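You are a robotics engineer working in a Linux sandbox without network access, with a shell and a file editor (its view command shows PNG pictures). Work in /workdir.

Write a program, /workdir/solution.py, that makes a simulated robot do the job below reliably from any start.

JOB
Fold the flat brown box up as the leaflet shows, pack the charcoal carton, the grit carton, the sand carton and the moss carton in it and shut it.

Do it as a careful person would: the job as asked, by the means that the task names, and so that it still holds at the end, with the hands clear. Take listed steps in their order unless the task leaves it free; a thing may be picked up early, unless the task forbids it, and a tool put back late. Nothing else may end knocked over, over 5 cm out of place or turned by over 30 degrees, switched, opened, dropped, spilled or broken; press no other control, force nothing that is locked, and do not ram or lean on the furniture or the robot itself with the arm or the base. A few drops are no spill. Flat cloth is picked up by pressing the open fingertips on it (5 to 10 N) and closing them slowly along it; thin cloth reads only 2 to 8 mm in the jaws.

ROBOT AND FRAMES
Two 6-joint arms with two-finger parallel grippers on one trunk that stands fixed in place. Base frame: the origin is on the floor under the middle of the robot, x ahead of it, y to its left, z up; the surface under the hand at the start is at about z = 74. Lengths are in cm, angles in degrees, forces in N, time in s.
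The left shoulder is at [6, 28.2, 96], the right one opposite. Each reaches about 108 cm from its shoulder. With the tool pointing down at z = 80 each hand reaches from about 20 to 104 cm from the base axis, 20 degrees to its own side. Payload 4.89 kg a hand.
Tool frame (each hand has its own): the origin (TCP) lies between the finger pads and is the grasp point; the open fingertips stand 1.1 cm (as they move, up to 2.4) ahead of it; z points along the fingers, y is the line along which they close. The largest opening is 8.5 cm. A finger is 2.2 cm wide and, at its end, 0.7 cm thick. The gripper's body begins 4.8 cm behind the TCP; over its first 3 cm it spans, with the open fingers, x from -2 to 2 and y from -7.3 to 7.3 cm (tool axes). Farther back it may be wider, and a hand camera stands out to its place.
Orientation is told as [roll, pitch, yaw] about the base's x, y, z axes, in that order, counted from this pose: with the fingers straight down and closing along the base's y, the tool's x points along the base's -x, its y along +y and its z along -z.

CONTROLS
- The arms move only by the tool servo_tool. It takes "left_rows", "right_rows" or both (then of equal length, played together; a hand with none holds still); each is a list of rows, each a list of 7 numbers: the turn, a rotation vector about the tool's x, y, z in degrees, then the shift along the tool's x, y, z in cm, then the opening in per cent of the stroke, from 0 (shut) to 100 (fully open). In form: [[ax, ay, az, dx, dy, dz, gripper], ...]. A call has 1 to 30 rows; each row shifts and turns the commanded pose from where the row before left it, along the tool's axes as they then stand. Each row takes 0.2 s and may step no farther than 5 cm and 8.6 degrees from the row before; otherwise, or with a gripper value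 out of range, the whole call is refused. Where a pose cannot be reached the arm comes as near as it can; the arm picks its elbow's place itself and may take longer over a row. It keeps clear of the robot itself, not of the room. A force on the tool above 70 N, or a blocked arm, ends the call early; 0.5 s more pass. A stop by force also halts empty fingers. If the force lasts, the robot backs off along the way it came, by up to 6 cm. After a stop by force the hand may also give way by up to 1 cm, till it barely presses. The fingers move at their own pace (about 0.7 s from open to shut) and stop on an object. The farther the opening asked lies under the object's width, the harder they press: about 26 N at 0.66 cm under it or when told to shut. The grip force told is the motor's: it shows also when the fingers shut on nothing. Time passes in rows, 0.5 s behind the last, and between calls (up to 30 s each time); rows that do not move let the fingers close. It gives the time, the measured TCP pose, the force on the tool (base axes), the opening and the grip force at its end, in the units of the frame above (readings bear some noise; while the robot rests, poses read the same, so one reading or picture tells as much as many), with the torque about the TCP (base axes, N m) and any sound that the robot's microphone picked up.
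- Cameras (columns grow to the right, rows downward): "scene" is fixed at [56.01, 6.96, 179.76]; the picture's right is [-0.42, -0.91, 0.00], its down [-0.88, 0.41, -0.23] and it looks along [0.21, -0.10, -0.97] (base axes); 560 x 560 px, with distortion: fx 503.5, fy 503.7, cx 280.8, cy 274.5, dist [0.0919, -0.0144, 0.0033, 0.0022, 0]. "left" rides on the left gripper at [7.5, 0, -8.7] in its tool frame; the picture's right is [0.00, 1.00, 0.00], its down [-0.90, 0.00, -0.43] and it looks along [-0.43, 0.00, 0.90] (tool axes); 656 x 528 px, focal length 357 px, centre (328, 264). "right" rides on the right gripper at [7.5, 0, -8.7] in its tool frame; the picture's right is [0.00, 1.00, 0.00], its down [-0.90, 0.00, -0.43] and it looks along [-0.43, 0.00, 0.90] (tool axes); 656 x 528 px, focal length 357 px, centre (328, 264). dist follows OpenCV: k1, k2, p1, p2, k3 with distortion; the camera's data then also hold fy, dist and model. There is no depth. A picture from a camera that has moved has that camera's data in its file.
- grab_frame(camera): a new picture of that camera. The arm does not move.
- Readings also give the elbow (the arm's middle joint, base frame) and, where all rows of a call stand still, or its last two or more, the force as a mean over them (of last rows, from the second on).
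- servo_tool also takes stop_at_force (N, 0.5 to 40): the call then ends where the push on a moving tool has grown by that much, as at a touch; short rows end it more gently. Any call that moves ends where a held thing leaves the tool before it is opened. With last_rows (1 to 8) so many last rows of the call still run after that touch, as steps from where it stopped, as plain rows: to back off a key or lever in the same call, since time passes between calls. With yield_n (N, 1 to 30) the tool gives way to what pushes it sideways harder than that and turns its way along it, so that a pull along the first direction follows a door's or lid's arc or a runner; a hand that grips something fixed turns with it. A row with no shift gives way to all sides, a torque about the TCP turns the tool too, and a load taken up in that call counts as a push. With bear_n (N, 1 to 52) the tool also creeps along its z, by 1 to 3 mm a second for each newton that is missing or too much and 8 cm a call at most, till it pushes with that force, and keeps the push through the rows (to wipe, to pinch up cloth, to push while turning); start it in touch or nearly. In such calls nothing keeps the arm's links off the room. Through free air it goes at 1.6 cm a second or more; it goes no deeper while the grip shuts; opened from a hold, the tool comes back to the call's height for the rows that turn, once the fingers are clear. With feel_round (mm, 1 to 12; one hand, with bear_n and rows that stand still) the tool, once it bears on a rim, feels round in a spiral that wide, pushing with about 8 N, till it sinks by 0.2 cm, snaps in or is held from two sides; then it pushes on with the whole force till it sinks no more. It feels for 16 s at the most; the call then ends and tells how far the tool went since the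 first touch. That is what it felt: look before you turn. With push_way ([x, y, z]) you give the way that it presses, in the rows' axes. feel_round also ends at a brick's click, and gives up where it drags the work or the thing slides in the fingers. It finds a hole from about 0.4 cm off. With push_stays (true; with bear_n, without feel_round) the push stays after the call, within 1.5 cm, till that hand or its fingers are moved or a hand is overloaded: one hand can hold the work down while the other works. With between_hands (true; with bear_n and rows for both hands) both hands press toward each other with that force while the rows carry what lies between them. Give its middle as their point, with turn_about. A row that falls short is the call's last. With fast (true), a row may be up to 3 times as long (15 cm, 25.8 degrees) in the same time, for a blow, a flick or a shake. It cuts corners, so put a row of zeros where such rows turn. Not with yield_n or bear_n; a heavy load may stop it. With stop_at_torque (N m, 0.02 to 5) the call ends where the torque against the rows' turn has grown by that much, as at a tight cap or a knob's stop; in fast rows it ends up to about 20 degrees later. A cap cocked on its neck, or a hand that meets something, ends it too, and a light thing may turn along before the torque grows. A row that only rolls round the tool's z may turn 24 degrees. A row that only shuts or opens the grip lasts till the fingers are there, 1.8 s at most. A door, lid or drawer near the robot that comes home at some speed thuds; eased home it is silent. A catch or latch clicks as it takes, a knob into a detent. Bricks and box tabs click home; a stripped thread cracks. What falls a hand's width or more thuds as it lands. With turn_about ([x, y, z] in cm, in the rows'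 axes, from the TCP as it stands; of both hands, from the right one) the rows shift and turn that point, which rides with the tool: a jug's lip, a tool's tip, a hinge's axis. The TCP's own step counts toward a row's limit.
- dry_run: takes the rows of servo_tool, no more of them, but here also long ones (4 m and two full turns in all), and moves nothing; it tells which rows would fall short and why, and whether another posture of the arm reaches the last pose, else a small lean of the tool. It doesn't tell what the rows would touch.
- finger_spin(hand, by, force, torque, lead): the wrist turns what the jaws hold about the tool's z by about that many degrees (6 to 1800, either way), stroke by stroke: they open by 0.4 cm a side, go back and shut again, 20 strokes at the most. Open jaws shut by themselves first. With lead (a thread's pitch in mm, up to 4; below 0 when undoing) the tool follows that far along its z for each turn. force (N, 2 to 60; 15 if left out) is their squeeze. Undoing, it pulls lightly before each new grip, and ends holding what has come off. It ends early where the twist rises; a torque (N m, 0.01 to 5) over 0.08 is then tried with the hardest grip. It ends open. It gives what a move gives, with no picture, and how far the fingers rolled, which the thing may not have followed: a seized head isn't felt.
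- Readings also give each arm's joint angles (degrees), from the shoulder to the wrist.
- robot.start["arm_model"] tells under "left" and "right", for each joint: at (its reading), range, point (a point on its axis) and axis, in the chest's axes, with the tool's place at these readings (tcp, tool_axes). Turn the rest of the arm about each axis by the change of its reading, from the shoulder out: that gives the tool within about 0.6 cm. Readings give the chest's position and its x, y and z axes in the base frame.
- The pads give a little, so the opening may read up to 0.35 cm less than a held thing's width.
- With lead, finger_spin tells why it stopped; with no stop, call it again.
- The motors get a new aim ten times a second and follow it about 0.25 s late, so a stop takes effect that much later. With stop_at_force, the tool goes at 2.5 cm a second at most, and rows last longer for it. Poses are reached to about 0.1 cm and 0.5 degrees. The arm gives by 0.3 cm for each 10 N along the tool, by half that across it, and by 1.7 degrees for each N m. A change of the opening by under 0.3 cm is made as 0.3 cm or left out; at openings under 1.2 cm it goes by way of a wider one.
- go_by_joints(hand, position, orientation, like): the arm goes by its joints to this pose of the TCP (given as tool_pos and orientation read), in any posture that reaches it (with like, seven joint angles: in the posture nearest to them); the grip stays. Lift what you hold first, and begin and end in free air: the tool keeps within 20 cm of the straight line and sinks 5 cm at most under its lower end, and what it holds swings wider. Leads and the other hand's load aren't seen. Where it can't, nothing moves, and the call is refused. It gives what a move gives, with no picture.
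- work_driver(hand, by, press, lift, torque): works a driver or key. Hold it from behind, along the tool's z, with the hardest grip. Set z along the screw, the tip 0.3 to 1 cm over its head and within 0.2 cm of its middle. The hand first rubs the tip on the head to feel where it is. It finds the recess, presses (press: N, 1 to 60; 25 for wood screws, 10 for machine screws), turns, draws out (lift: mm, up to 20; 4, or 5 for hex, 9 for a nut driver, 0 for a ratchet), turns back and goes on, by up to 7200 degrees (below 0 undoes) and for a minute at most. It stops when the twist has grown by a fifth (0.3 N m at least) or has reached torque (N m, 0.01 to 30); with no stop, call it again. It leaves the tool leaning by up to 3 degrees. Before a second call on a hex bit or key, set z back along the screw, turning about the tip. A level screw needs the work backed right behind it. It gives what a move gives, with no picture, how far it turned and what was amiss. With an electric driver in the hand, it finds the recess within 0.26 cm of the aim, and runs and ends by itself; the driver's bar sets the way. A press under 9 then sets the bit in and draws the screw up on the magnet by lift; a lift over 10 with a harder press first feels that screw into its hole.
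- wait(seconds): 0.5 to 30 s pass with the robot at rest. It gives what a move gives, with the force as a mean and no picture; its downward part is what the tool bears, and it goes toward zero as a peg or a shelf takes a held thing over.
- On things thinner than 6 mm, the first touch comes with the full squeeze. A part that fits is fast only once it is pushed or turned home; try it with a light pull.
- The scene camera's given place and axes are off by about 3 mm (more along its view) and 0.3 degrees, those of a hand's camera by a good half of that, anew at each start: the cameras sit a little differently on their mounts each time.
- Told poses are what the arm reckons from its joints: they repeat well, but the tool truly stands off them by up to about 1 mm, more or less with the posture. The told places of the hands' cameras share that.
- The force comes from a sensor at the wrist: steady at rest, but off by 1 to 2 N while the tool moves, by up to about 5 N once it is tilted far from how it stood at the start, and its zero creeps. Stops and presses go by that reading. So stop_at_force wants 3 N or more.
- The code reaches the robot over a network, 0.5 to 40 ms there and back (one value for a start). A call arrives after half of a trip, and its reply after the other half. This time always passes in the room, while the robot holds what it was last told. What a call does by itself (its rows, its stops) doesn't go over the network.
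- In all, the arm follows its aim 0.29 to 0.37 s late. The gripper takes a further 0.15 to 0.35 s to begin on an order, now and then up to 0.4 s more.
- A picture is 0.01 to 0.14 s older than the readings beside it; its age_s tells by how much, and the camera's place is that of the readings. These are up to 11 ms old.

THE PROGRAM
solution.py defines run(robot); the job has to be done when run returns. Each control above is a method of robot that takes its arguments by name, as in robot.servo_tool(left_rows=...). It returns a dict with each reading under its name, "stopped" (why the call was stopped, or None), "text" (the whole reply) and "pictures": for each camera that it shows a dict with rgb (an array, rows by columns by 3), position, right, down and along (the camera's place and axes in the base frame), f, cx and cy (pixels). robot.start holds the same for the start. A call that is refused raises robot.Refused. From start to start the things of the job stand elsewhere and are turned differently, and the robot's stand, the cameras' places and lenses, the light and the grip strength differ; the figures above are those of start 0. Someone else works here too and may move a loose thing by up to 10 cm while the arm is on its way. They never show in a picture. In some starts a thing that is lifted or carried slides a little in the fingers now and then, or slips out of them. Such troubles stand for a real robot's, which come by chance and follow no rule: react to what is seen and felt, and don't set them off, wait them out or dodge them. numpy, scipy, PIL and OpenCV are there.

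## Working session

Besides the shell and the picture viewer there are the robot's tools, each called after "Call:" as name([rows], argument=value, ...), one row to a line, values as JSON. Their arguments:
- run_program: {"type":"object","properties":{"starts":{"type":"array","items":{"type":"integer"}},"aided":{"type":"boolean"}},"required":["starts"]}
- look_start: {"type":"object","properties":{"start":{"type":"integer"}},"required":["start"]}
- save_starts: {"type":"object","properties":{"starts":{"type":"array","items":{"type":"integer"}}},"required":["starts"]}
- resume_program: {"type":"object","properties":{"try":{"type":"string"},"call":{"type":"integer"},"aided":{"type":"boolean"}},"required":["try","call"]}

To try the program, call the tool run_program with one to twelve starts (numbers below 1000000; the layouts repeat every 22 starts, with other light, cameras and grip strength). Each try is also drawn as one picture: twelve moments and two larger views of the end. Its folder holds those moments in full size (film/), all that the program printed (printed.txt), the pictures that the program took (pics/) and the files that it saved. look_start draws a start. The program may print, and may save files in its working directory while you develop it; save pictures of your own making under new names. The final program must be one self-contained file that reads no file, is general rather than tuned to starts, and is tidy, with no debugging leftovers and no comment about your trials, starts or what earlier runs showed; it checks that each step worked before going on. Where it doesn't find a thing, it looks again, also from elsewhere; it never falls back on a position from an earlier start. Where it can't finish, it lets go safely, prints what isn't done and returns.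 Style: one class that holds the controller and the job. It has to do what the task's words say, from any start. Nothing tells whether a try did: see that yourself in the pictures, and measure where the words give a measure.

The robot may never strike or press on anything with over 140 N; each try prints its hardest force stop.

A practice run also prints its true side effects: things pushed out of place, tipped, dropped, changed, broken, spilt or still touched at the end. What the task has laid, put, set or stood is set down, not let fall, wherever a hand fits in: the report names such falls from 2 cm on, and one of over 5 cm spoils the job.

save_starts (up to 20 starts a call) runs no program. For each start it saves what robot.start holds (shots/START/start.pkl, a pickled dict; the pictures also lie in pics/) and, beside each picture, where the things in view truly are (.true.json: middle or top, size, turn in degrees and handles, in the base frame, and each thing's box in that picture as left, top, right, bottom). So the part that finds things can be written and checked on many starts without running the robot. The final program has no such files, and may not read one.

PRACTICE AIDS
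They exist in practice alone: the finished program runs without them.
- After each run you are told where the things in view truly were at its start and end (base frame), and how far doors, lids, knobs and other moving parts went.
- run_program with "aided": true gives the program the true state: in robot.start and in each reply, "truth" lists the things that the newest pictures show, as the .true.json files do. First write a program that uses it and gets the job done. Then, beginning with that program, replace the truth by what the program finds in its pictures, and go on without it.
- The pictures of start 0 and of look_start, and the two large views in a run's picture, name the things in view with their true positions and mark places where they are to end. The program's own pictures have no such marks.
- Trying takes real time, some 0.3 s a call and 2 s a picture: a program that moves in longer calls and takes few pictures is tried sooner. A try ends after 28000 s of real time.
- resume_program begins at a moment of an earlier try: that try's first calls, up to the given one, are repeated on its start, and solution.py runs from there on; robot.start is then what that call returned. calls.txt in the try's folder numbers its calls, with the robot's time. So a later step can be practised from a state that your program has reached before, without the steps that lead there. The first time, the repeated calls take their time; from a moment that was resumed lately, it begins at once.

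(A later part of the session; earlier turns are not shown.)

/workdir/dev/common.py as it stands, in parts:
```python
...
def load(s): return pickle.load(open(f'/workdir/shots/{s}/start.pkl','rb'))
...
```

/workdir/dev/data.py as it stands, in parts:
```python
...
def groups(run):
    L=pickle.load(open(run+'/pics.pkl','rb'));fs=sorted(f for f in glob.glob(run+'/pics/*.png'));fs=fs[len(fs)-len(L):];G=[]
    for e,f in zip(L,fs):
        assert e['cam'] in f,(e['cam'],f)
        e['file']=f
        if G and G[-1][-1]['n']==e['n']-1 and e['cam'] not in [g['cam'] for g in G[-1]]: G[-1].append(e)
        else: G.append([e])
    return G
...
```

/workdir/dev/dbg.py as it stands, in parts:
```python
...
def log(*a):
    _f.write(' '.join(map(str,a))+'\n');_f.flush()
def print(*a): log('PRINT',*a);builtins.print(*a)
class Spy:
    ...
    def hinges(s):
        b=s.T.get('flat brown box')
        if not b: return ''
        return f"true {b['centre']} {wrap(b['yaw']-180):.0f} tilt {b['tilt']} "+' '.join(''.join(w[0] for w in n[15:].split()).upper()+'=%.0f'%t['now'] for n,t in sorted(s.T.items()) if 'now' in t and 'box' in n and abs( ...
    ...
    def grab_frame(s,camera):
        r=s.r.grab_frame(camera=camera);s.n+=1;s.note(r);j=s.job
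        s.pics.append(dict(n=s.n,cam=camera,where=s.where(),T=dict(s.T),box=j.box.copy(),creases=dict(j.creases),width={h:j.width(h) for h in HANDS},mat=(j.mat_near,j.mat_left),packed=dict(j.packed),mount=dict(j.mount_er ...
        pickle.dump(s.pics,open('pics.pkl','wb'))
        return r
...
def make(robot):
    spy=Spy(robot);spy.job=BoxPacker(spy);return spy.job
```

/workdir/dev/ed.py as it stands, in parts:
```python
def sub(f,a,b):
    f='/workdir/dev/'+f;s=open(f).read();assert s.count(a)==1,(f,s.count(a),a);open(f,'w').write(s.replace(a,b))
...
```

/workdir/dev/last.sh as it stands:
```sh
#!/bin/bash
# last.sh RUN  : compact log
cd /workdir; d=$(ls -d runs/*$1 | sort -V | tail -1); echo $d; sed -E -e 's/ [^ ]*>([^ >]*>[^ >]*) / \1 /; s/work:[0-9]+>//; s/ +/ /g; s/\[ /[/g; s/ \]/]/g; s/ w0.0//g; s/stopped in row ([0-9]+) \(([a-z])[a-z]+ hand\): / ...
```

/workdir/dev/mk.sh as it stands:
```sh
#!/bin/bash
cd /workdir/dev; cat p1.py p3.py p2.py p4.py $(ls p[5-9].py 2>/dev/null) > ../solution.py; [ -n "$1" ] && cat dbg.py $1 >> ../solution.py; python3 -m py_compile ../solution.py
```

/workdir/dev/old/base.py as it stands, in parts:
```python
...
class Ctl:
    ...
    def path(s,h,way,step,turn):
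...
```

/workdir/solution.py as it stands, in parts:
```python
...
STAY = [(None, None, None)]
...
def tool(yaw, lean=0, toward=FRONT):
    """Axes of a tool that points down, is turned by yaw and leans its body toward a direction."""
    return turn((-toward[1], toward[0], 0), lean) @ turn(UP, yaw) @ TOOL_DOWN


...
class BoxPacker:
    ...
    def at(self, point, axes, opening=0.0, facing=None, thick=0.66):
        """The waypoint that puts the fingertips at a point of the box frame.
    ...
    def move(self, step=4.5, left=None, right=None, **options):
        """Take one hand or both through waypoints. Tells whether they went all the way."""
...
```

View /workdir/runs/035_start4/film.png

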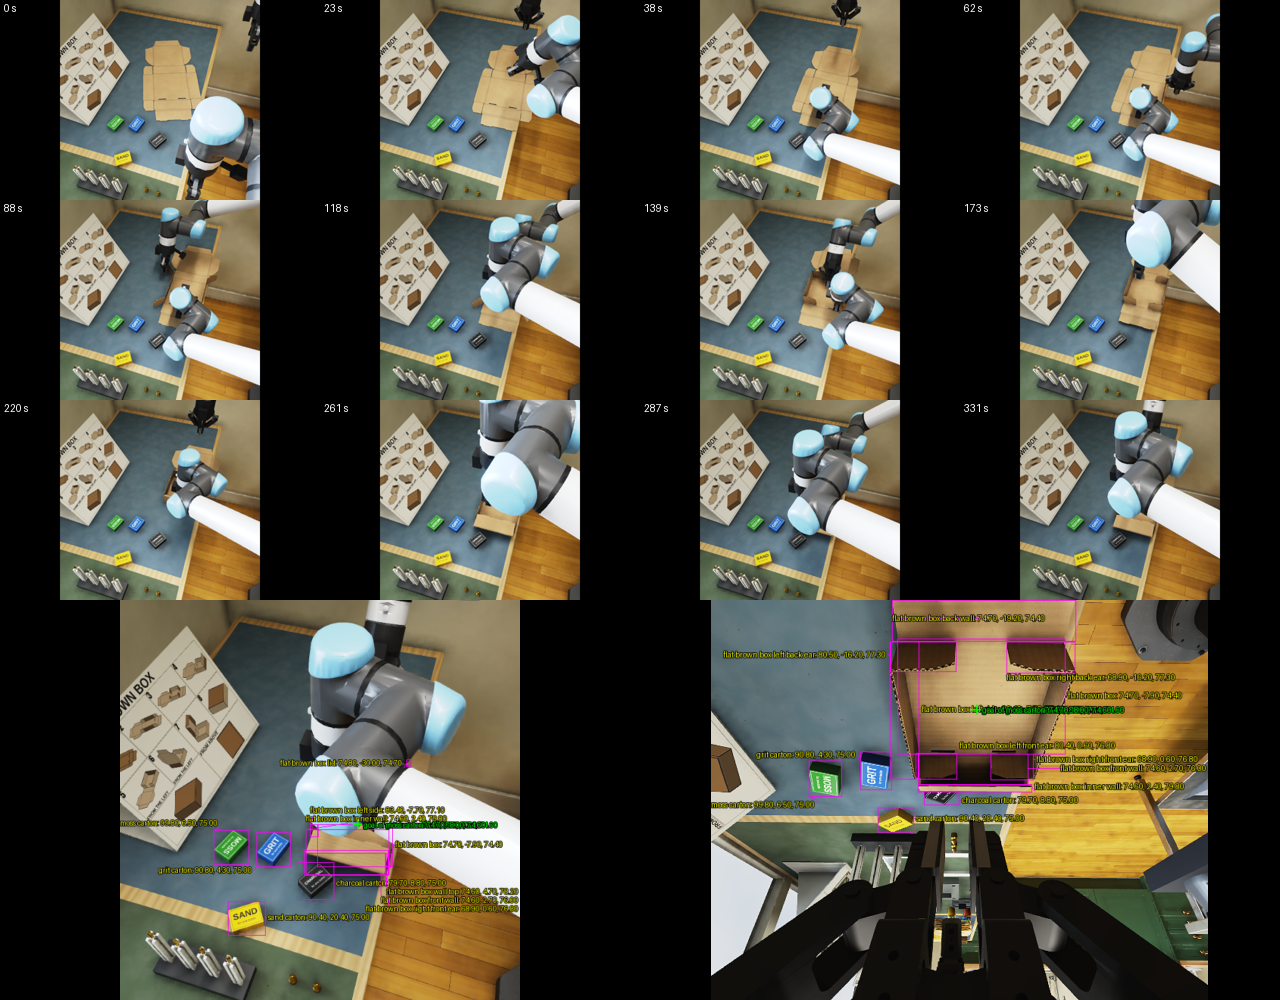

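```bash
cd /workdir; for r in 033_start2 034_start2; do echo == $r; sed -n '/def crack/,/def fold_over/p;/def raise_front_wall/,/def roll_front/p' runs/$r/solution.py; done; cd dev; for r in 033_start2 033_start4 033_start19 033_start20 034_start2 034_start4 034_start19 034_start20; do ./last.sh $r | grep -E "runs|raise_front|PRINT" | head -12; done
```

```text
== 033_start2
    def crack(self, hand, crease, out, length, axes, push, angle):
        """Bend a flat panel up a little: push on its edge, and let friction carry the edge up."""
        def edge(r, z):
            return self.at(crease + r * out + z * UP, axes, facing=out)

        way = self.over(hand, edge(length + 0.6, 1), 8)
        for attempt in range(3):
            self.go(hand, way + [edge(length + 0.6, z) for z in (0.3, -0.1, -0.1)])
            zero, radius, depth = self.force(hand) @ out, length - 0.05 * push, -0.15
            for _ in range(4):
                self.go(hand, [edge(radius, depth)] * 2, step=0.4)
                missing, height = push + 2 * attempt - (self.force(hand) @ out - zero), self.tip(hand)[2]
                if missing < 2 and height < 0.06:
                    break
                radius -= np.clip(0.055 * missing, 0, 0.45)
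                depth -= np.clip(height, 0, 0.3)
            arc = np.linspace(0, angle, int(length * angle / 25))[1:]
            self.go(hand, [edge(radius * cos(a), depth + radius * sin(a)) for a in arc])
            carried = self.force(hand) @ out - zero > 2.5
            self.go(hand, [edge(length + 0.6, length * sin(angle)), edge(length + 0.6, 0.5)], step=2)
            if carried or missing > push - 3:
                return
            way = []

    def swing(self, crease, out, length, axes, radius, start, end, drift=0.0):
        """Waypoints that push a cracked panel upright, and those that lay it over from there."""
        def face(a):
            along, normal = out * cos(a) + UP * sin(a), out * sin(a) - UP * cos(a)
            return self.at(crease + vec(0, drift, CARD / 2) + radius * along + CARD / 2 * normal, axes, facing=out)

        def rising(a):
            height = CARD / 2 + max(0.3, radius - length * (1 - sin(a)))
            aside = drift * np.interp(a, (50, 90), (0, 1))
            return self.at(crease + out * (length * cos(a) + CARD / 2) + vec(0, aside, height), axes, facing=out)

        return [rising(a) for a in np.arange(start, 90, 30 / length)], [face(a) for a in np.linspace(90, end, 10)]

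    def fold_over(self, name, along, push, end, dwell, drift=0.0):
    def raise_front_wall(self):
        crease, out, length = vec(0, 8.65), vec(*FRONT), 11.05
        self.pin("floor from the back")
        self.crack("left", crease, out, length, tool(0), 19, 40)
        rising, laying = self.swing(crease, out, length, tool(0), 9.5, 8, 90)
        self.go("left", rising + laying[:1] + STAY * 2, step=1.2)
        self.go("left", [self.at((0, 12, 9), tool(0)), self.at((0, 12, 4), tool(0)),
                         self.at((0, 8.7, 4), tool(0, 15), facing=out)] + STAY, step=1)
        if self.force("left") @ out < 2:
            raise RuntimeError("the front wall did not come up")
        self.creases["front wall"] = 90
        self.landmarks = ("floor",) + COVER

    def roll_front_wall(self):
== 034_start2
    def crack(self, hand, crease, out, length, axes, push, angle=56):
        """Bend a flat panel up a little: push on its edge, and let friction carry the edge up."""
        def edge(r, z):
            return self.at(crease + r * out + z * UP, axes, facing=out)

        way = self.over(hand, edge(length + 0.6, 1), 8)
        for attempt in range(3):
            self.go(hand, way + [edge(length + 0.6, z) for z in (0.3, -0.1, -0.1)])
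            zero, radius, depth = self.force(hand) @ out, length - 0.05 * push, -0.15
            for _ in range(4):
                self.go(hand, [edge(radius, depth)] * 2, step=0.4)
                missing, height = push + 2 * attempt - (self.force(hand) @ out - zero), self.tip(hand)[2]
                if missing < 2 and height < 0.06:
                    break
                radius -= np.clip(0.055 * missing, 0, 0.45)
                depth -= np.clip(height, 0, 0.3)
            arc = np.linspace(0, angle, int(length * angle / 25))[1:]
            self.go(hand, [edge(radius * cos(a), depth + (length - 0.3) * sin(a)) for a in arc])
            carried = self.force(hand) @ out - zero > 2.5
            self.go(hand, [edge(length + 0.6, length * sin(angle)), edge(length + 0.6, 0.5)], step=2)
            if carried or missing > push - 3:
                return
            way = []

    def fold_over(self, name, along, push, end, dwell, drift=0.0):
    def raise_front_wall(self):
        """Bend the front wall's free end up, slip the leaning fingers under it and stand the wall up."""
        def under(radius, angle, lean):
            axes = tool(0, lean)
            return self.at(vec(0, 8.7 + radius * cos(angle), CARD / 2 + radius * sin(angle)) + 0.66 * axes[:, 1], axes)

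        self.pin("floor from the back")
        self.crack("left", vec(0, 13.95), vec(*FRONT), 5.75, tool(0), 16)
        self.go("left", [under(*step) for step in ((11.5, 5, 35), (9.5, 6, 35))], step=1)
        self.go("left", [under(*step) for step in ((8.8, 20, 35), (8, 32, 35), (6.3, 45, 35),
                                                   (4.4, 62, 35), (4.2, 76, 25), (4, 90, 15))] + STAY * 2, step=0.8)
        if self.force("left")[1] < 2:
            raise RuntimeError("the front wall did not come up")
        self.creases["front wall"] = 90

    def roll_front_wall(self):
runs/033_start2
84 t=173 raise_front_wall:874>crack:797 l [-0.02 20.93 0.01] F[-2.5 1. 3.8] 
85 t=175 raise_front_wall:874>crack:800 l [0.09 19.98 0.03] F[0.1 15.2 6.9] 
86 t=176 raise_front_wall:874>crack:800 l [0.17 19.88 0.03] F[-2.7 19.8 7.7] 
87 t=180 raise_front_wall:874>crack:807 l [0.01 16.72 6.13] F[-0.2 -0. -0.2] 
88 t=182 raise_front_wall:874>crack:809 l [-0.03 20.89 0.48] F[-0.2 -0. 0.] 
89 t=183 raise_front_wall:874>crack:797 l [-0.04 20.88 0.] F[-1.3 0.7 2.4] 
90 t=184 raise_front_wall:874>crack:800 l [0.19 20.31 0.02] F[-1.6 24.7 7.4] 
91 t=188 raise_front_wall:874>crack:807 l [0.02 16.93 6.36] F[-0. 0.1 -0.4] 
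92 t=190 raise_front_wall:874>crack:809 l [0.07 20.86 0.45] F[0. -0.1 0.3] 
93 t=192 raise_front_wall:874>crack:797 l [0.04 20.87 0.04] F[0.6 0.2 2.8] 
94 t=193 raise_front_wall:874>crack:800 l [0.14 20.28 0.02] F[-1. 24.8 5.9] 
runs/033_start4
70 t=151 raise_front_wall:874>crack:797 l [0.03 20.99 -0.08] F[0.9 0.5 1.1] 
71 t=152 raise_front_wall:874>crack:800 l [0.11 19.97 -0.08] F[-0.1 15.1 2.8] 
72 t=154 raise_front_wall:874>crack:800 l [0.15 19.83 -0.07] F[-0.9 18.6 4.1] 
73 t=157 raise_front_wall:874>crack:807 l [-0.03 16.86 6.16] F[0.4 0.5 -0.5] 
74 t=159 raise_front_wall:874>crack:809 l [0.06 20.97 0.53] F[-0.1 0.7 -0.1] 
75 t=161 raise_front_wall:874>crack:797 l [0.06 20.93 -0.07] F[0.3 0.2 0.1] 
76 t=162 raise_front_wall:874>crack:800 l [0.21 20.25 -0.07] F[-0.4 21.6 1.6] 
77 t=166 raise_front_wall:874>crack:807 l [-0.02 17.01 6.37] F[0.3 0.3 -0.6] 
78 t=168 raise_front_wall:874>crack:809 l [0.01 21. 0.55] F[0.6 0.3 0.3] 
79 t=169 raise_front_wall:874>crack:797 l [0.01 20.93 -0.05] F[0.7 0.1 -0.1] 
80 t=171 raise_front_wall:874>crack:800 l [0.12 20.25 -0.07] F[-2.1 23. 1.9] 
runs/033_start19
PRINT Setback: the left hand was held up (out of reach).
PRINT Setback: the hands were held up (out of reach).
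PRINT Setback: the hands were held up (out of reach).
PRINT Not done: sliding the blank into reach, raising the sides, folding the ears in, raising the front wall, rolling the front wall over, making room for the lid, locking the tabs, raising the back w
runs/033_start20
100 t=186 raise_front_wall:874>crack:797 l [0.11 21.03 0.01] F[-0.6 -0.5 0.8] 
101 t=188 raise_front_wall:874>crack:800 l [0.14 20.05 0.01] F[-1.5 15.4 3.7] 
102 t=189 raise_front_wall:874>crack:800 l [0.18 19.96 0.03] F[0.1 18.1 3.7] 
103 t=193 raise_front_wall:874>crack:807 l [0.06 16.94 6.27] F[0.1 -0. -0.8] 
104 t=195 raise_front_wall:874>crack:809 l [0.1 21.04 0.53] F[-0.1 -0.9 -0.8] 
105 t=196 raise_front_wall:874>crack:797 l [0.13 21.02 0.02] F[0.1 0.1 1.2] 
106 t=198 raise_front_wall:874>crack:800 l [0.22 20.38 0.01] F[0.2 24.3 4.4] 
107 t=202 raise_front_wall:874>crack:807 l [0.03 17.05 6.37] F[0. 0.1 -0.5] 
108 t=203 raise_front_wall:874>crack:809 l [0.02 21.06 0.57] F[0.1 0.2 -0.4] 
109 t=205 raise_front_wall:874>crack:797 l [0.06 21.03 0.02] F[0.3 0.5 1.9] 
110 t=206 raise_front_wall:874>crack:800 l [0.2 20.31 0.01] F[-1.3 23.5 3.6] 
runs/034_start2
92 t=186 raise_front_wall:884>crack:807 l [-0.06 20.89 0.01] F[-1.6 1.5 4.6] pin[-6 0 35] 
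93 t=188 raise_front_wall:884>crack:810 l [-0.01 20.02 0.01] F[-1.9 11.5 6.9] pin[-6 -0 35] 
94 t=189 raise_front_wall:884>crack:810 l [0.03 19.89 0.02] F[-1.7 17.3 7.6] pin[-6 -2 34] 
95 t=192 raise_front_wall:884>crack:817 l [0.07 17.47 4.47] F[0.9 7.5 5.2] pin[-5 -4 34] 
96 t=193 raise_front_wall:884>crack:819 l [-0.11 20.93 0.39] F[-0.4 -0. 0.2] pin[-5 -4 35] 
97 t=196 attempt:1021>raise_front_wall:885 l [0.09 19.31 0.88] F[-3. 17. 4.6] pin[-4 -5 34] 
98 t=201 attempt:1021>raise_front_wall:886 l [0.05 9.3 3.91] F[-0.8 -0.5 -0.5] pin[-4 -5 34] 
PRINT Setback: the front wall did not come up.
PRINT Traceback (most recent call last):
 File "solution.py", line 889, in raise_front_wall
runs/034_start4
PRINT Setback: the right hand was held up (STOP5l the force on the tool passed its limit at 70 N (the readings are from after the stop); the commanded pose is now the measured one).
PRINT ^^^^^^^^^^^^^^^^^^^^^^^^^^^^^^^^^^^^^^^^^^^^
runs/034_start19
92 t=186 raise_front_wall:884>crack:807 l [-0.02 20.97 -0.01] F[0. -0.4 -0.1] pin[-7 -2 35] 
93 t=187 raise_front_wall:884>crack:810 l [-0.06 20.11 0.] F[-1.9 13.9 2.9] pin[-7 -3 35] 
94 t=190 raise_front_wall:884>crack:817 l [0.01 17.66 4.65] F[-1.2 8.4 5.] pin[-6 -4 34] 
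95 t=192 raise_front_wall:884>crack:819 l [-0.01 21.02 0.61] F[0.8 -0.3 0.2] pin[-6 -1 35] 
96 t=194 attempt:1021>raise_front_wall:885 l [0.08 19.44 1.16] F[-1.5 19.9 6.2] pin[-6 -7 34] 
97 t=198 attempt:1021>raise_front_wall:886 l [0.01 9.3 4.14] F[0.6 2.1 1.] pin[-6 -8 35] 
PRINT Setback: the inner wall did not come down against the front wall.
PRINT Traceback (most recent call last):
runs/034_start20
88 t=174 raise_front_wall:884>crack:807 l [0.07 20.98 0.01] F[1.5 0.2 2.4] pin[-6 1 34] 
89 t=176 raise_front_wall:884>crack:810 l [0.02 20.11 0.01] F[-0.4 14.5 4.4] pin[-5 -0 33] 
90 t=179 raise_front_wall:884>crack:817 l [0.06 17.61 4.48] F[0.3 5.4 2.7] pin[-5 -2 34] 
91 t=180 raise_front_wall:884>crack:819 l [0.01 20.95 0.57] F[0.2 -0. -0.7] pin[-5 -1 34] 
92 t=183 attempt:1021>raise_front_wall:885 l [0.14 19.45 1.15] F[-0.9 19.5 6.6] pin[-3 -5 34] 
93 t=187 attempt:1021>raise_front_wall:886 l [0.01 9.33 4.04] F[-0.3 -0.5 -1.1] pin[-4 -5 35] 
PRINT Setback: the front wall did not come up.
PRINT Traceback (most recent call last):
 File "solution.py", line 889, in raise_front_wall
```

```bash
cd /workdir/dev; ./last.sh 035_start4 | sed -n '/^73 /,/^135 /p'
```

```text
73 t=159 attempt:1012>raise_front_wall:878 l [0.06 9.29 3.96] F[0.1 0.3 -0.7] pin[-4 -2 33] 
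74 t=160 attempt:1012>raise_front_wall:878 l [0.07 9.32 3.96] F[-0.2 0.5 -0.9] pin[-4 -1 33] 
PRINT Setback: the front wall did not come up.
75 t=162 withdraw:997>release:244 r [-0.15 -3.5 7.22] F[-0.2 0.4 0.8] 
76 t=165 attempt:1016>withdraw:999 l [-0.03 9.37 3.94] F[0.4 -0.3 -0.4] w1.2 
77 t=166 attempt:1016>withdraw:1000 l [0.03 9.4 24.06] F[-0.2 -0.7 -1.1] w1.2 
78 t=168 attempt:1016>withdraw:999 r [-0.07 -3.48 7.23] F[-0.2 0. 0.5] w1.2 
79 t=169 attempt:1016>withdraw:1000 r [-0.19 -3.4 24.46] F[0.3 0.2 0.9] w1.2 
80 t=173 find_things:571>survey:534 l [0.01 20.19 38.83] F[0.3 0.2 -0.4] w8.52 r [-0.57 -25.85 38.99] F[0.1 -0.2 0.1] w8.52 
 BOX True [74.14 -19.47 0.25] true [74.1, -19.5, 74.1] 0 IW=11 LBE=90 LFE=89 LS=82 RBE=90 RFE=89 RS=84 WT=7
 CARTONS True charcoal [79.56 8.79 57.58] e[-0.14 -0.01] grit [90.73 4.39 74.8] e[-0.07 0.09] sand [90.48 20.62 35.36] e[0.08 0.22] moss [99.6 6.76 72.71] e[-0.2 0.26]
84 t=175 raise_front_wall:874>pin:781 l [1. 18.07 19.94] F[0.2 0.6 -0.5] 
85 t=179 pin:782>press:231 r [0.05 -3.46 2.56] F[-0.4 -0.1 1.] 
86 t=180 pin:782>press:232 r [0.06 -3.44 1.17] F[0. 0.7 0.8] 
87 t=182 pin:782>press:233 r [0.05 -3.47 0.83] F[-9.3 1.5 34.3] 
 BOX True [73.94 -19.45 -0.74] true [74.2, -19.5, 74.1] 0 IW=11 LBE=90 LFE=89 LS=82 RBE=90 RFE=89 RS=84 WT=7
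90 t=185 raise_front_wall:875>crack:807 l [0.05 21.06 -0.08] F[0.1 0.7 0.1] pin[-8 1 34] 
91 t=187 raise_front_wall:875>crack:811 l [0.19 20.55 0.] F[0.2 17.9 4.7] pin[-5 -2 34] 
92 t=190 raise_front_wall:875>crack:818 l [0.06 17.59 4.4] F[1.3 4.2 0.] pin[-5 -2 35] 
93 t=197 attempt:1012>raise_front_wall:878 l [0.06 9.42 3.98] F[0.9 3.4 0.] pin[-4 -3 35] 
 == true [74.3, -19.7, 74.1] 0 IW=14 LBE=90 LFE=91 LS=82 RBE=90 RFE=91 RS=84 WT=11
95 t=199 attempt:1012>roll_front_wall:892 l [0.03 9.35 9.25] F[-0.3 0.5 -1.4] pin[-4 -2 35] 
96 t=201 attempt:1012>roll_front_wall:893 l [0.06 11.45 8.8] F[0.5 0.1 -0.4] w4.24 pin[-4 -2 34] 
97 t=205 attempt:1012>roll_front_wall:895 l [0.08 6.9 5.4] F[2.3 0.1 3.1] w4.28 pin[-4 -2 34] 
98 t=207 attempt:1012>roll_front_wall:896 l [0.08 6.76 3.27] F[1.7 -2.6 7.3] w4.44 pin[-4 -1 35] 
99 t=208 attempt:1012>roll_front_wall:898 l [0.07 7.07 2.87] F[-1. 1.3 11.3] w3.32 pin[-3 -2 34] 
100 t=209 attempt:1012>roll_front_wall:898 l [0.07 7.22 1.48] F[1.2 0.1 3.] w2.76 pin[-4 -2 35] STOP4l the held thing left the tool; the commanded pose is now the measured one
101 t=211 attempt:1012>roll_front_wall:900 l [-0.03 8.06 0.93] F[-1.6 8.2 5.2] w0.92 pin[-3 -3 34] 
102 t=212 attempt:1012>roll_front_wall:900 l [-0.03 8.06 0.93] F[-0.2 3.6 2.2] w0.92 pin[-3 -2 34] 
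103 t=214 attempt:1012>roll_front_wall:900 l [-0.03 8.07 0.92] F[1.5 -2. 3.7] w0.92 pin[-4 -2 35] 
 == true [74.3, -19.7, 74.1] 0 IW=120 LBE=89 LS=88 RBE=90 RS=88 WT=59
105 t=215 attempt:1012>make_room_for_lid:912 l [-0.03 8.07 0.92] F[1.9 0. 1.3] w0.92 pin[-3 -2 35] 
106 t=217 make_room_for_lid:913>release:244 r [0.25 -3.38 7.24] F[-0. 0.1 0.6] 
107 t=220 attempt:1012>make_room_for_lid:914 r [0.05 -15.97 23.9] F[0. -0.5 -0.1] 
108 t=223 attempt:1012>make_room_for_lid:916 l [-0.1 8.05 0.97] F[-0.5 0.6 -0.6] w0.92 
 BOX True [74.21 -9.06 0.33] true [74.4, -9.1, 74.2] 0 IW=120 LBE=89 LS=88 RBE=90 RS=88 WT=60
111 t=226 make_room_for_lid:919>press:231 r [-0.01 -13.06 2.4] F[-0.2 -0.5 0.6] 
112 t=226 make_room_for_lid:919>press:232 r [-0. -13.06 1.06] F[-0.2 0.3 0.7] 
113 t=228 make_room_for_lid:919>press:233 r [0.07 -13.11 0.73] F[-9.8 2.3 35.6] 
114 t=230 attempt:1012>make_room_for_lid:920 l [-0.03 8.29 1.02] F[0.2 -1.5 0.7] w2.2 pin[-9 2 35] 
115 t=232 attempt:1012>make_room_for_lid:921 l [-0.32 7.85 6.04] F[4.4 -22.1 -11.4] w1.52 pin[-4 16 35] 
116 t=235 attempt:1012>lock_tabs:927 l [-0.09 8.1 4.9] F[-0.9 0.9 -0.4] w1.32 pin[-2 13 34] 
117 t=236 attempt:1012>lock_tabs:928 l [-0.07 7.69 6.13] F[4. -13.3 -9.1] w1.4 pin[-4 13 35] 
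118 t=239 attempt:1012>lock_tabs:927 l [4.6 7.95 4.92] F[-6.9 0.6 -0.3] w1.64 pin[10 13 34] 
119 t=239 attempt:1012>lock_tabs:928 l [4.43 7.57 6.06] F[-6.2 -13.5 -9.] w1.68 pin[8 13 34] 
120 t=242 attempt:1012>lock_tabs:927 l [-4.46 8.3 5.05] F[5.7 5. -4.4] w1.68 pin[-10 11 34] 
121 t=243 attempt:1012>lock_tabs:928 l [-4.49 7.93 6.24] F[11.9 -10.7 -15.2] w1.72 pin[-11 12 34] 
122 t=245 attempt:1012>lock_tabs:927 l [0.07 8.38 5.27] F[-1.9 7.3 -3.4] w1.28 pin[2 4 34] 
123 t=246 attempt:1012>lock_tabs:928 l [0.05 7.91 6.51] F[3.6 -6.9 -12.7] w1.36 pin[-0 5 35] 
PRINT Setback: the tabs did not click home.
124 t=248 withdraw:997>release:244 r [0.07 -13. 6.94] F[-0. -0.1 -0.1] 
125 t=251 attempt:1016>withdraw:999 l [-0.02 8.06 6.83] F[0.4 -0. -1.4] w2.16 
126 t=253 attempt:1016>withdraw:1000 l [0.02 8.14 24.11] F[-0.4 0. -7.8] w2.8 
127 t=256 attempt:1016>withdraw:999 r [0.28 -13.31 7.8] F[0.9 -2.8 3.9] w1.2 
128 t=258 attempt:1016>withdraw:1000 r [0.03 -13.04 24.32] F[0.3 0.1 0.2] w1.2 STOP4l the held thing left the tool; the commanded pose is now the measured one
129 t=261 find_things:571>survey:534 l [-0.1 19.99 39.11] F[0.5 -0.1 -0.5] w8.52 r [-0.38 -25.99 38.91] F[0. 0. -0.3] w8.52 
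 BOX True [74.38 -7.8 0.79] true [74.5, -7.8, 74.5] 0 tilt 2 FW=50 IW=72 LBE=89 LFE=88 LS=88 L=9 LF=1 RBE=88 RFE=88 RS=88 WT=35
 CARTONS True charcoal [79.57 8.8 58.82] e[-0.13 -0.] grit [90.72 4.36 74.07] e[-0.08 0.06] sand [90.68 20.71 36.01] e[0.28 0.31] moss [99.72 6.56 72.8] e[-0.08 0.06]
133 t=264 lock_tabs:925>pin:781 l [0. 10.02 20.09] F[0. 0.6 -1.1] 
134 t=268 pin:782>press:231 r [0.01 -12.87 2.5] F[-0.1 0.1 0.4] 
135 t=269 pin:782>press:232 r [0.02 -12.9 1.16] F[-0.1 -0.1 0.6] 
```

```bash
cd /workdir/dev; for r in 033_start2 032_start17 031_start17; do ./last.sh $r | grep -E "runs|raise_front|roll_front|make_room|lock_tabs|==|PRINT" | sed -n '/raise_front/,$p' | tail -38 | cut -c1-150; echo; done
```

```text
122 t=251 raise_front_wall:874>crack:809 l [-0.03 20.89 0.57] F[-0.1 0.1 0.] 
123 t=252 raise_front_wall:874>crack:797 l [0.01 20.88 0.01] F[0.3 0.8 1.1] 
124 t=254 raise_front_wall:874>crack:800 l [0.05 20.06 0.04] F[-2.3 19.3 6.1] 
125 t=255 raise_front_wall:874>crack:800 l [0.09 19.96 0.14] F[-2.7 25.7 9.] 
126 t=256 raise_front_wall:874>crack:800 l [0.09 19.98 0.01] F[-2.7 25.6 8.6] 
127 t=260 raise_front_wall:874>crack:807 l [-0.02 16.84 6.08] F[0.6 1.9 -0.8] 
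128 t=262 raise_front_wall:874>crack:809 l [0.01 20.82 0.63] F[-0.3 0.2 0.3] 
129 t=269 attempt:1016>raise_front_wall:876 l [-0.03 10.02 9.82] F[0.5 2.1 1.2] 
130 t=270 attempt:1016>raise_front_wall:876 l [0.03 9.41 9.85] F[-0.9 1.4 1.] 
131 t=273 attempt:1016>raise_front_wall:877 l [-0.05 9.26 4.04] F[-0.8 2.2 -1.7] 
 == true [70.4, -23.1, 74.1] -2 FW=89 IW=1 LBE=88 LS=83 RBE=88 RFE=89 RS=85 WT=23
133 t=275 attempt:1016>roll_front_wall:893 l [-0.01 9.31 9.38] F[-0.5 0.3 -1.1] 
134 t=278 attempt:1016>roll_front_wall:894 l [0.03 11.33 8.84] F[-0.5 -0.1 0.] w4.17 
135 t=282 attempt:1016>roll_front_wall:896 l [0.05 6.82 5.51] F[-0.6 -0.3 3.6] w4.25 
136 t=283 attempt:1016>roll_front_wall:897 l [0.05 6.79 3.22] F[-0.1 -0.5 5.7] w4.33 
137 t=285 attempt:1016>roll_front_wall:899 l [-0.01 6.93 2.52] F[0. -1.2 4.4] w3.28 
138 t=287 attempt:1016>roll_front_wall:899 l [-0.04 7.08 1.19] F[-0.4 -2.8 4.9] w2.85 
139 t=288 attempt:1016>roll_front_wall:901 l [-0.03 7.31 1.24] F[-0.2 -8. 7.5] w2.18 
140 t=290 attempt:1016>roll_front_wall:901 l [-0.07 7.41 1.24] F[0.4 -10.1 6.5] w2.03 
141 t=291 attempt:1016>roll_front_wall:901 l [-0.04 7.62 1.24] F[-0.1 -10. 5.8] w1.68 
142 t=293 attempt:1016>roll_front_wall:901 l [-0.02 8.02 1.25] F[0.1 -5.4 7.] w0.94 
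 == true [70.4, -22.9, 74.1] -2 IW=110 LBE=88 RBE=88 RS=91 WT=70
144 t=294 attempt:1016>make_room_for_lid:913 l [-0.02 8.02 1.25] F[1.3 1.6 -0.5] w0.94 
145 t=296 make_room_for_lid:914>release:239 r [-0.03 -3.44 7.22] F[-1.7 -1.8 0.4] 
146 t=298 attempt:1016>make_room_for_lid:915 r [0.05 -15.86 24.03] F[-0.8 -0.2 0.1] 
147 t=301 attempt:1016>make_room_for_lid:917 l [0. 7.88 1.44] F[-0.4 -0.2 -0.8] w0.94 
150 t=304 make_room_for_lid:921>press:226 r [0.01 -12.97 2.54] F[-1.4 -1.7 1.5] 
151 t=304 make_room_for_lid:921>press:227 r [0.03 -12.94 1.11] F[-0.9 -1.6 1.7] 
152 t=306 make_room_for_lid:921>press:228 r [0.01 -12.96 0.78] F[-7.6 2.5 35.4] 
153 t=309 attempt:1016>make_room_for_lid:922 l [-0.18 8.14 1.45] F[-0.2 0.4 -0.1] w2.22 
154 t=312 attempt:1016>make_room_for_lid:923 l [0.02 8.29 6.9] F[-0.3 0.3 -0.3] 
155 t=314 attempt:1016>lock_tabs:930 l [0.02 7.87 5.65] F[-3.5 0.5 12.6] heard: click, click
156 t=315 attempt:1016>lock_tabs:931 l [0.01 7.9 6.72] F[0.1 0.2 -0.5] 
 == true [69.9, -12.4, 74.1] 0 IW=98 LBE=88 L=1 RBE=88 RS=91 WT=81
PRINT Setback: the box was not found under the holding hand.
PRINT Setback: the box was not found under the holding hand.
 == true [70.0, -14.2, 76.4] 3 tilt 15 BW=15 IW=98 LBE=88 LLW=91 LF=83 RBE=88 RLW=91 RS=91 WT=81
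PRINT The box is folded, packed and shut.

80 t=154 raise_front_wall:815>crack:744 l [-0.11 21.26 -0.04] F[-1.9 1.7 5.1] 
81 t=156 raise_front_wall:815>crack:747 l [-0.03 20.1 -0.01] F[-1.6 14.1 5.4] 
82 t=157 raise_front_wall:815>crack:747 l [-0. 20.02 -0.03] F[-1.9 18.4 5.2] 
83 t=160 raise_front_wall:815>crack:754 l [0.03 17.16 6.27] F[0.9 5. 1.4] 
84 t=163 raise_front_wall:815>crack:756 l [-0.15 21.84 0.48] F[-0.1 -0.1 0.3] 
85 t=169 raise_front_wall:817 l [-0.03 10.63 9.63] F[0.7 1.9 0.8] 
86 t=171 raise_front_wall:817 l [-0.02 9.42 9.63] F[-0. 1.4 0.8] 
87 t=174 raise_front_wall:818 l [-0.01 9.43 3.93] F[-0.8 5.7 0.2] 
 == () true [70.0, -10.4, 74.1] 0 FW=91 IW=2 LBE=90 LFE=93 LS=83 RBE=89 RFE=94 RS=85 WT=22
90 t=176 roll_front_wall:828 l [-0. 9.3 9.18] F[0.1 0.3 -0.6] 
91 t=178 roll_front_wall:829 l [-0.06 11.39 8.7] F[-0. 0.1 0.8] w4.2 
92 t=182 roll_front_wall:831 l [-0. 6.88 5.34] F[0.1 0.3 4.4] w4.28 
93 t=184 roll_front_wall:832 l [0.01 6.81 3.11] F[2. -0.7 5.5] w4.44 
94 t=186 roll_front_wall:834 l [-0. 7. 2.37] F[0.3 -0.5 5.] w3.08 
95 t=188 roll_front_wall:834 l [-0.03 7.23 1.01] F[0.2 -1.3 4.7] w2.72 
96 t=189 roll_front_wall:836 l [-0.02 7.39 1.01] F[1.3 -6.8 3.7] w2.4 
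97 t=191 roll_front_wall:836 l [-0.04 7.61 1.04] F[0.7 -6.8 4.5] w2.04 
98 t=193 roll_front_wall:836 l [-0.01 7.76 1.02] F[1.1 -6.6 6.] w1.76 
99 t=195 roll_front_wall:836 l [-0.01 8.14 1.01] F[0.4 -2.2 5.9] w0.92 
 == () true [70.0, -10.3, 74.1] 0 IW=109 LBE=90 LS=91 RBE=89 RS=91 WT=71
102 t=196 make_room_for_lid:846 l [-0.01 8.14 1.01] F[1.3 3.1 0.8] w0.92 
103 t=198 make_room_for_lid:847>release:231 r [-0.09 -3.45 3.09] F[1.1 -1.1 -1.6] 
104 t=200 make_room_for_lid:848 r [0.16 -15.96 24.] F[0.7 -0.3 -0.4] 
105 t=203 make_room_for_lid:850 l [-0.02 8.07 0.97] F[0. 0.3 0.] w0.92 
108 t=205 make_room_for_lid:853 r [0.12 -16. 9.01] F[1.1 -0.7 -1.2] 
109 t=206 make_room_for_lid:854>press:218 r [0.05 -12.99 1.19] F[1.7 -0.3 -0.8] 
110 t=208 make_room_for_lid:854>press:219 r [0.06 -12.94 0.73] F[-8.7 -1.2 35.3] 
111 t=210 lock_tabs:858 l [-0.24 8.42 1.12] F[0.3 -0.1 -0.2] w2.24 
112 t=212 lock_tabs:859 l [-0.07 8.35 6.79] F[0.1 0.4 -0.5] 
113 t=215 lock_tabs:861 l [-0.03 7.93 5.59] F[-3.5 0.6 14.5] heard: click, click
114 t=215 lock_tabs:862 l [-0.11 7.96 6.51] F[0.2 0.6 -0.7] 
 == () true [69.9, -0.7, 74.1] 0 IW=97 LBE=90 RBE=89 WT=82
 == () true [70.0, -2.5, 79.3] 0 tilt 36 BW=36 IW=97 LBE=88 L=1 RBE=88 WT=82
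 == ('near wing',) true [70.2, -1.7, 77.6] 0 tilt 24 BW=24 IW=97 LBE=88 RBE=88 RLW=91 WT=82
 == ('far wing',) true [70.2, -1.8, 77.6] 0 tilt 24 BW=24 IW=97 LBE=88 LLW=91 RBE=88 RLW=91 WT=82
 == ('flap',) true [70.2, -1.7, 77.6] 0 tilt 24 BW=24 IW=97 LBE=88 LLW=91 LF=82 RBE=88 RLW=91 WT=82
 == () true [70.1, -0.9, 74.1] 0 BW=24 IW=97 LBE=88 LLW=91 L=-2 LF=82 RBE=88 RLW=91 WT=82
PRINT Stopped because the sand carton could not be laid in the box. Not done: packing the cartons, shutting the lid.
```

```bash
cd /workdir/dev; cat ed.py; python3 - <<'E'
from ed import *
sub('dbg.py',"clicks=j.clicks))","clicks=j.clicks,bench=j.bench,cartons=dict(j.cartons)))")
E
cat > res.py <<'E'
# res.py RUN CALL  < body   -> builds solution.py that restores the state of that run at that call and runs body (c = job)
import sys,pickle,glob,os,numpy as np
d=sorted(glob.glob('/workdir/runs/*'+sys.argv[1]))[-1];n=int(sys.argv[2])
e=[p for p in pickle.load(open(d+'/pics.pkl','rb')) if p['n']<=n+1][-1]
box=e['box'];k=0
for l in open(d+'/log.txt'):
    w=l.split()
    if w and w[0].isdigit(): k=int(w[0])
    if k>n: break
    if w and w[0] in('BOX','CAL'): box=np.array(l[l.index('[')+1:l.index(']')].split(),float)
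bench=e.get('bench');bench=np.array([box[0],box[1],0]) if bench is None else bench
st=dict(box=box,creases=e['creases'],mat_near=e['mat'][0],mat_left=e['mat'][1],packed=e['packed'],mount_error=e['mount'],pressing=e['pressing'],clicks=e['clicks'],bench=bench,cartons=e.get('cartons',{}))
body=''.join('        '+l for l in sys.stdin)
open('x3.py','w').write(f'''
from numpy import array
def run(robot):
    c=make(robot);c.__dict__.update({st!r})
    def peek(cam='right'): c.robot.grab_frame(cam);log('  ==',c.robot.hinges())
    try:
{body}
    except Exception: log(traceback.format_exc());print('CRASH',traceback.format_exc()[-200:])
''')
os.system('./mk.sh x3.py');print(os.path.basename(d),box,e['creases'],e['pressing'])
E
python3 res.py 035_start4 103 <<'E'
c.opening['left']=0.0
c.move(left=[(None,None,1.5)]+STAY)
c.move(left=[c.at((0,8.07,2.6),tool(0),1.5)]+STAY)
peek()
c.move(left=[c.at((0,8.07,2.6),tool(0))]*4)
for z in (2.2,1.8,1.4,1.0,0.6):
    c.move(left=[c.at((0,8.07,z),tool(0))]*2,step=0.2)
    peek()
E
```

```text
def sub(f,a,b):
    f='/workdir/dev/'+f;s=open(f).read();assert s.count(a)==1,(f,s.count(a),a);open(f,'w').write(s.replace(a,b))
def method(f,name,text):
    import re
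    f='/workdir/dev/'+f;s=open(f).read()
    m=re.search(r'(    @staticmethod\n)?    def '+name+r'\(.*?(?=^    def |^    @|^    # ---|\Z)',s,re.S|re.M);assert m,name
    open(f,'w').write(s[:m.start()]+(text.strip('\n')+'\n\n' if text.strip() else '')+s[m.end():])
035_start4 [ 73.94 -19.45  -0.74] {'near side': 90, 'far side': 90, 'near back ear': 90, 'far back ear': 90, 'near front ear': 90, 'far front ear': 90, 'front wall': 90, 'wall top': 90, 'inner wall': 90} floor from the back
```

Call:
resume_program(try="035_start4", call=103, aided=true)

```text
start 4: the program ran to its end; ended at 226 s after 14 calls; force stops 0; side effects: kit box is still touched; kit box front is still touched; kit box inner is still touched; picture: runs/036_start4/film.png
truly, at the start (base frame, cm): flat brown box middle [82.4, -21.9, 74.2], turned -160.0 degrees; charcoal carton middle [79.7, 8.8, 75.0], turned -121.0 degrees; flat brown box inside top [82.5, -22.0, 74.3], turned -160.0 degrees; grit carton middle [90.8, 4.3, 75.0], turned -106.0 degrees; sand carton middle [90.4, 20.4, 75.0], turned -145.0 degrees; moss carton middle [99.8, 6.5, 75.0], turned 72.0 degrees; finial middle [73.2, 28.4, 75.4], turned -90.0 degrees; finial middle [73.2, 33.0, 75.4], turned -90.0 degrees; finial middle [77.8, 28.4, 75.4], turned -90.0 degrees; finial middle [77.8, 33.0, 75.4], turned -90.0 degrees; corner post middle [86.8, 31.5, 81.9], turned -90.0 degrees; corner post middle [91.4, 31.5, 81.9], turned -90.0 degrees; flat brown box right front ear middle [68.0, -15.1, 74.2], turned to 0.0 degrees (shut 90.0, open 0.0); flat brown box right side middle [71.8, -25.7, 74.2], turned to -0.0 degrees (shut 90.0, open 0.0); top frame middle [77.2, 47.2, 74.5], turned -90.0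 degrees; corner post middle [96.0, 31.5, 81.9], turned -90.0 degrees
truly, at the end (base frame, cm): flat brown box middle [74.4, -19.7, 74.1], turned -180.0 degrees; charcoal carton middle [79.7, 8.8, 75.0], turned -121.0 degrees; grit carton middle [90.8, 4.3, 75.0], turned -106.0 degrees; sand carton middle [90.4, 20.4, 75.0], turned -145.0 degrees; moss carton middle [99.8, 6.5, 75.0], turned 72.0 degrees; flat brown box wall top middle [74.4, -11.4, 79.6], turned to 59.6 degrees (shut 90.0, open 0.0); flat brown box inner wall middle [74.4, -11.7, 77.2], turned to 119.8 degrees (shut 90.0, open 0.0); flat brown box front wall middle [74.4, -11.1, 76.8], turned to 90.5 degrees (shut 90.0, open 0.0); flat brown box right front ear middle [68.6, -11.4, 76.9], turned to 90.0 degrees (shut 90.0, open 0.0); flat brown box left front ear middle [80.2, -11.4, 76.9], turned to 90.0 degrees (shut 90.0, open 0.0); flat brown box left back ear middle [80.2, -28.0, 76.9], turned to 89.4 degrees (shut 90.0, open 0.0); flat brown box right back ear middle [68.6, -28.0, 76.9], turned to 89.5 degrees (shut 90.0, open 0.0); flat brown box back wall middle [74.4, -31.0, 74.2], turned to 0.3 degrees (shut 90.0, open 0.0); flat brown box left side middle [83.1, -19.7, 76.8], turned to 88.1 degrees (shut 90.0, open 0.0); flat brown box right side middle [65.6, -19.7, 76.8], turned to 88.1 degrees (shut 90.0, open 0.0); flat brown box lid middle [74.4, -41.8, 74.2], turned to -0.4 degrees (shut 90.0, open 0.0)
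truly, parts that move: flat brown box right front ear turns from 90 (shut) to 0 (open) degrees: 0 at the start, -78.6 to 165.3 on the way, 90 at the end; flat brown box right side turns from 90 (shut) to 0 (open) degrees: -0 at the start, -0.6 to 161 on the way, 88.1 at the end; flat brown box right back ear turns from 90 (shut) to 0 (open) degrees: -0 at the start, -78.6 to 166.6 on the way, 89.5 at the end; flat brown box right lid wing turns from 90 (shut) to 0 (open) degrees: -0 at the start, -0 to 0.4 on the way, 0.4 at the end; flat brown box back wall turns from 90 (shut) to 0 (open) degrees: -0.1 at the start, -0.1 to 0.4 on the way, 0.3 at the end; flat brown box inner wall turns from 90 (shut) to 0 (open) degrees: 0 at the start, 0 to 121.8 on the way, 119.8 at the end; flat brown box lid turns from 90 (shut) to 0 (open) degrees: 0.1 at the start, -0.4 to 0.1 on the way, -0.4 at the end; flat brown box wall top turns from 90 (shut) to 0 (open) degrees: -0 at the start, -0 to 59.6 on the way, 59.6 at the end
```

```bash
cd /workdir/dev; ./last.sh start4
```

```text
runs/036_start4
1 t=216 l [-0. 8.07 0.94] F[-0.4 -2.1 0.4] w1.52 pin[-4 -2 34] 
2 t=217 l [-0.03 8.12 2.31] F[-0. -5. -4.4] w1.56 pin[-3 -2 34] 
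 == true [74.3, -19.7, 74.1] 0 IW=121 LBE=89 LS=88 RBE=90 RS=88 WT=53
4 t=219 l [0.02 8.11 2.33] F[-0.2 -4.6 -0.5] w0.96 pin[-3 -1 34] 
5 t=220 l [0.03 8.12 2.33] F[-2.5 -3.5 2.6] w0.92 pin[-2 -1 34] 
 == true [74.4, -19.7, 74.1] 0 IW=121 LBE=89 LS=88 RBE=90 RS=88 WT=58
7 t=222 l [0.04 8.13 2.33] F[-3.7 -2.3 10.] w0.92 pin[-2 -1 34] 
 == true [74.4, -19.7, 74.1] 0 IW=121 LBE=89 LS=88 RBE=90 RS=88 WT=58
9 t=223 l [0.04 8.1 2.34] F[-6.5 -1. 17.6] w0.92 pin[-5 -1 36] 
 == true [74.4, -19.7, 74.1] 0 IW=121 LBE=89 LS=88 RBE=90 RS=88 WT=59
11 t=224 l [0.05 8.11 2.34] F[-4.8 0.2 23.6] w0.92 pin[-4 -2 36] 
 == true [74.4, -19.7, 74.1] 0 IW=120 LBE=89 LS=88 RBE=90 RS=88 WT=59
13 t=226 l [0.06 8.11 2.33] F[-7.1 1.6 32.] w0.92 pin[-3 -2 35] 
 == true [74.4, -19.7, 74.1] 0 IW=120 LBE=89 LS=88 RBE=90 RS=88 WT=60
```

```bash
cd /workdir/runs; for d in 0[012]*; do n=$(cat $d/log.txt $d/printed.txt 2>/dev/null | grep -c "WT="); echo -n "$d:$n "; done; echo; cat 029_start17/log.txt 029_start17/printed.txt 2>/dev/null| grep -n "WT=" | head -5 | cut -c1-220
```

```text
003_start0:0 004_start17:0 005_start17:0 006_start17:0 007_start17:0 008_start17:0 009_start17:0 010_start17:2 011_start17:1 012_start17:14 013_start17:0 014_start17:2 014_start8:3 015_start17:16 016_start17:10 017_start17:13 018_start17:11 019_start17:20 020_start17:12 021_start17:10 022_start17:13 023_start17:10 024_start17:9 025_start17:11 026_start17:10 027_start17:5 028_start17:12 029_start17:11 
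1: box [73.1, -5.1, 74.1] 179.0 0 BW=91 FW=90 IW=86 LBE=95 LLW=91 LS=90 L=67 LF=78 RBE=96 RFE=90 RLW=88 RS=90 WT=93
2:pre box [72.9, -3.9, 74.1] 179.0 0 BW=91 FW=90 IW=86 LBE=95 LLW=91 LS=90 L=68 LF=78 RBE=96 RFE=90 RLW=88 RS=90 WT=93
4: box [72.9, -4.2, 74.1] 179.0 0 BW=90 FW=90 IW=86 LBE=95 LLW=91 LS=90 L=70 LF=128 RBE=96 RFE=90 RLW=88 RS=90 WT=93
6: box [72.9, -4.2, 74.1] 179.0 0 BW=91 FW=90 IW=86 LBE=95 LLW=91 LS=90 L=74 LF=150 RBE=96 RFE=90 RLW=88 RS=90 WT=93
7: box [72.9, -4.1, 74.1] 179.0 0 BW=90 FW=90 IW=86 LBE=95 LLW=91 LS=90 L=78 LF=97 RBE=96 RFE=90 RLW=88 RS=90 WT=93
```

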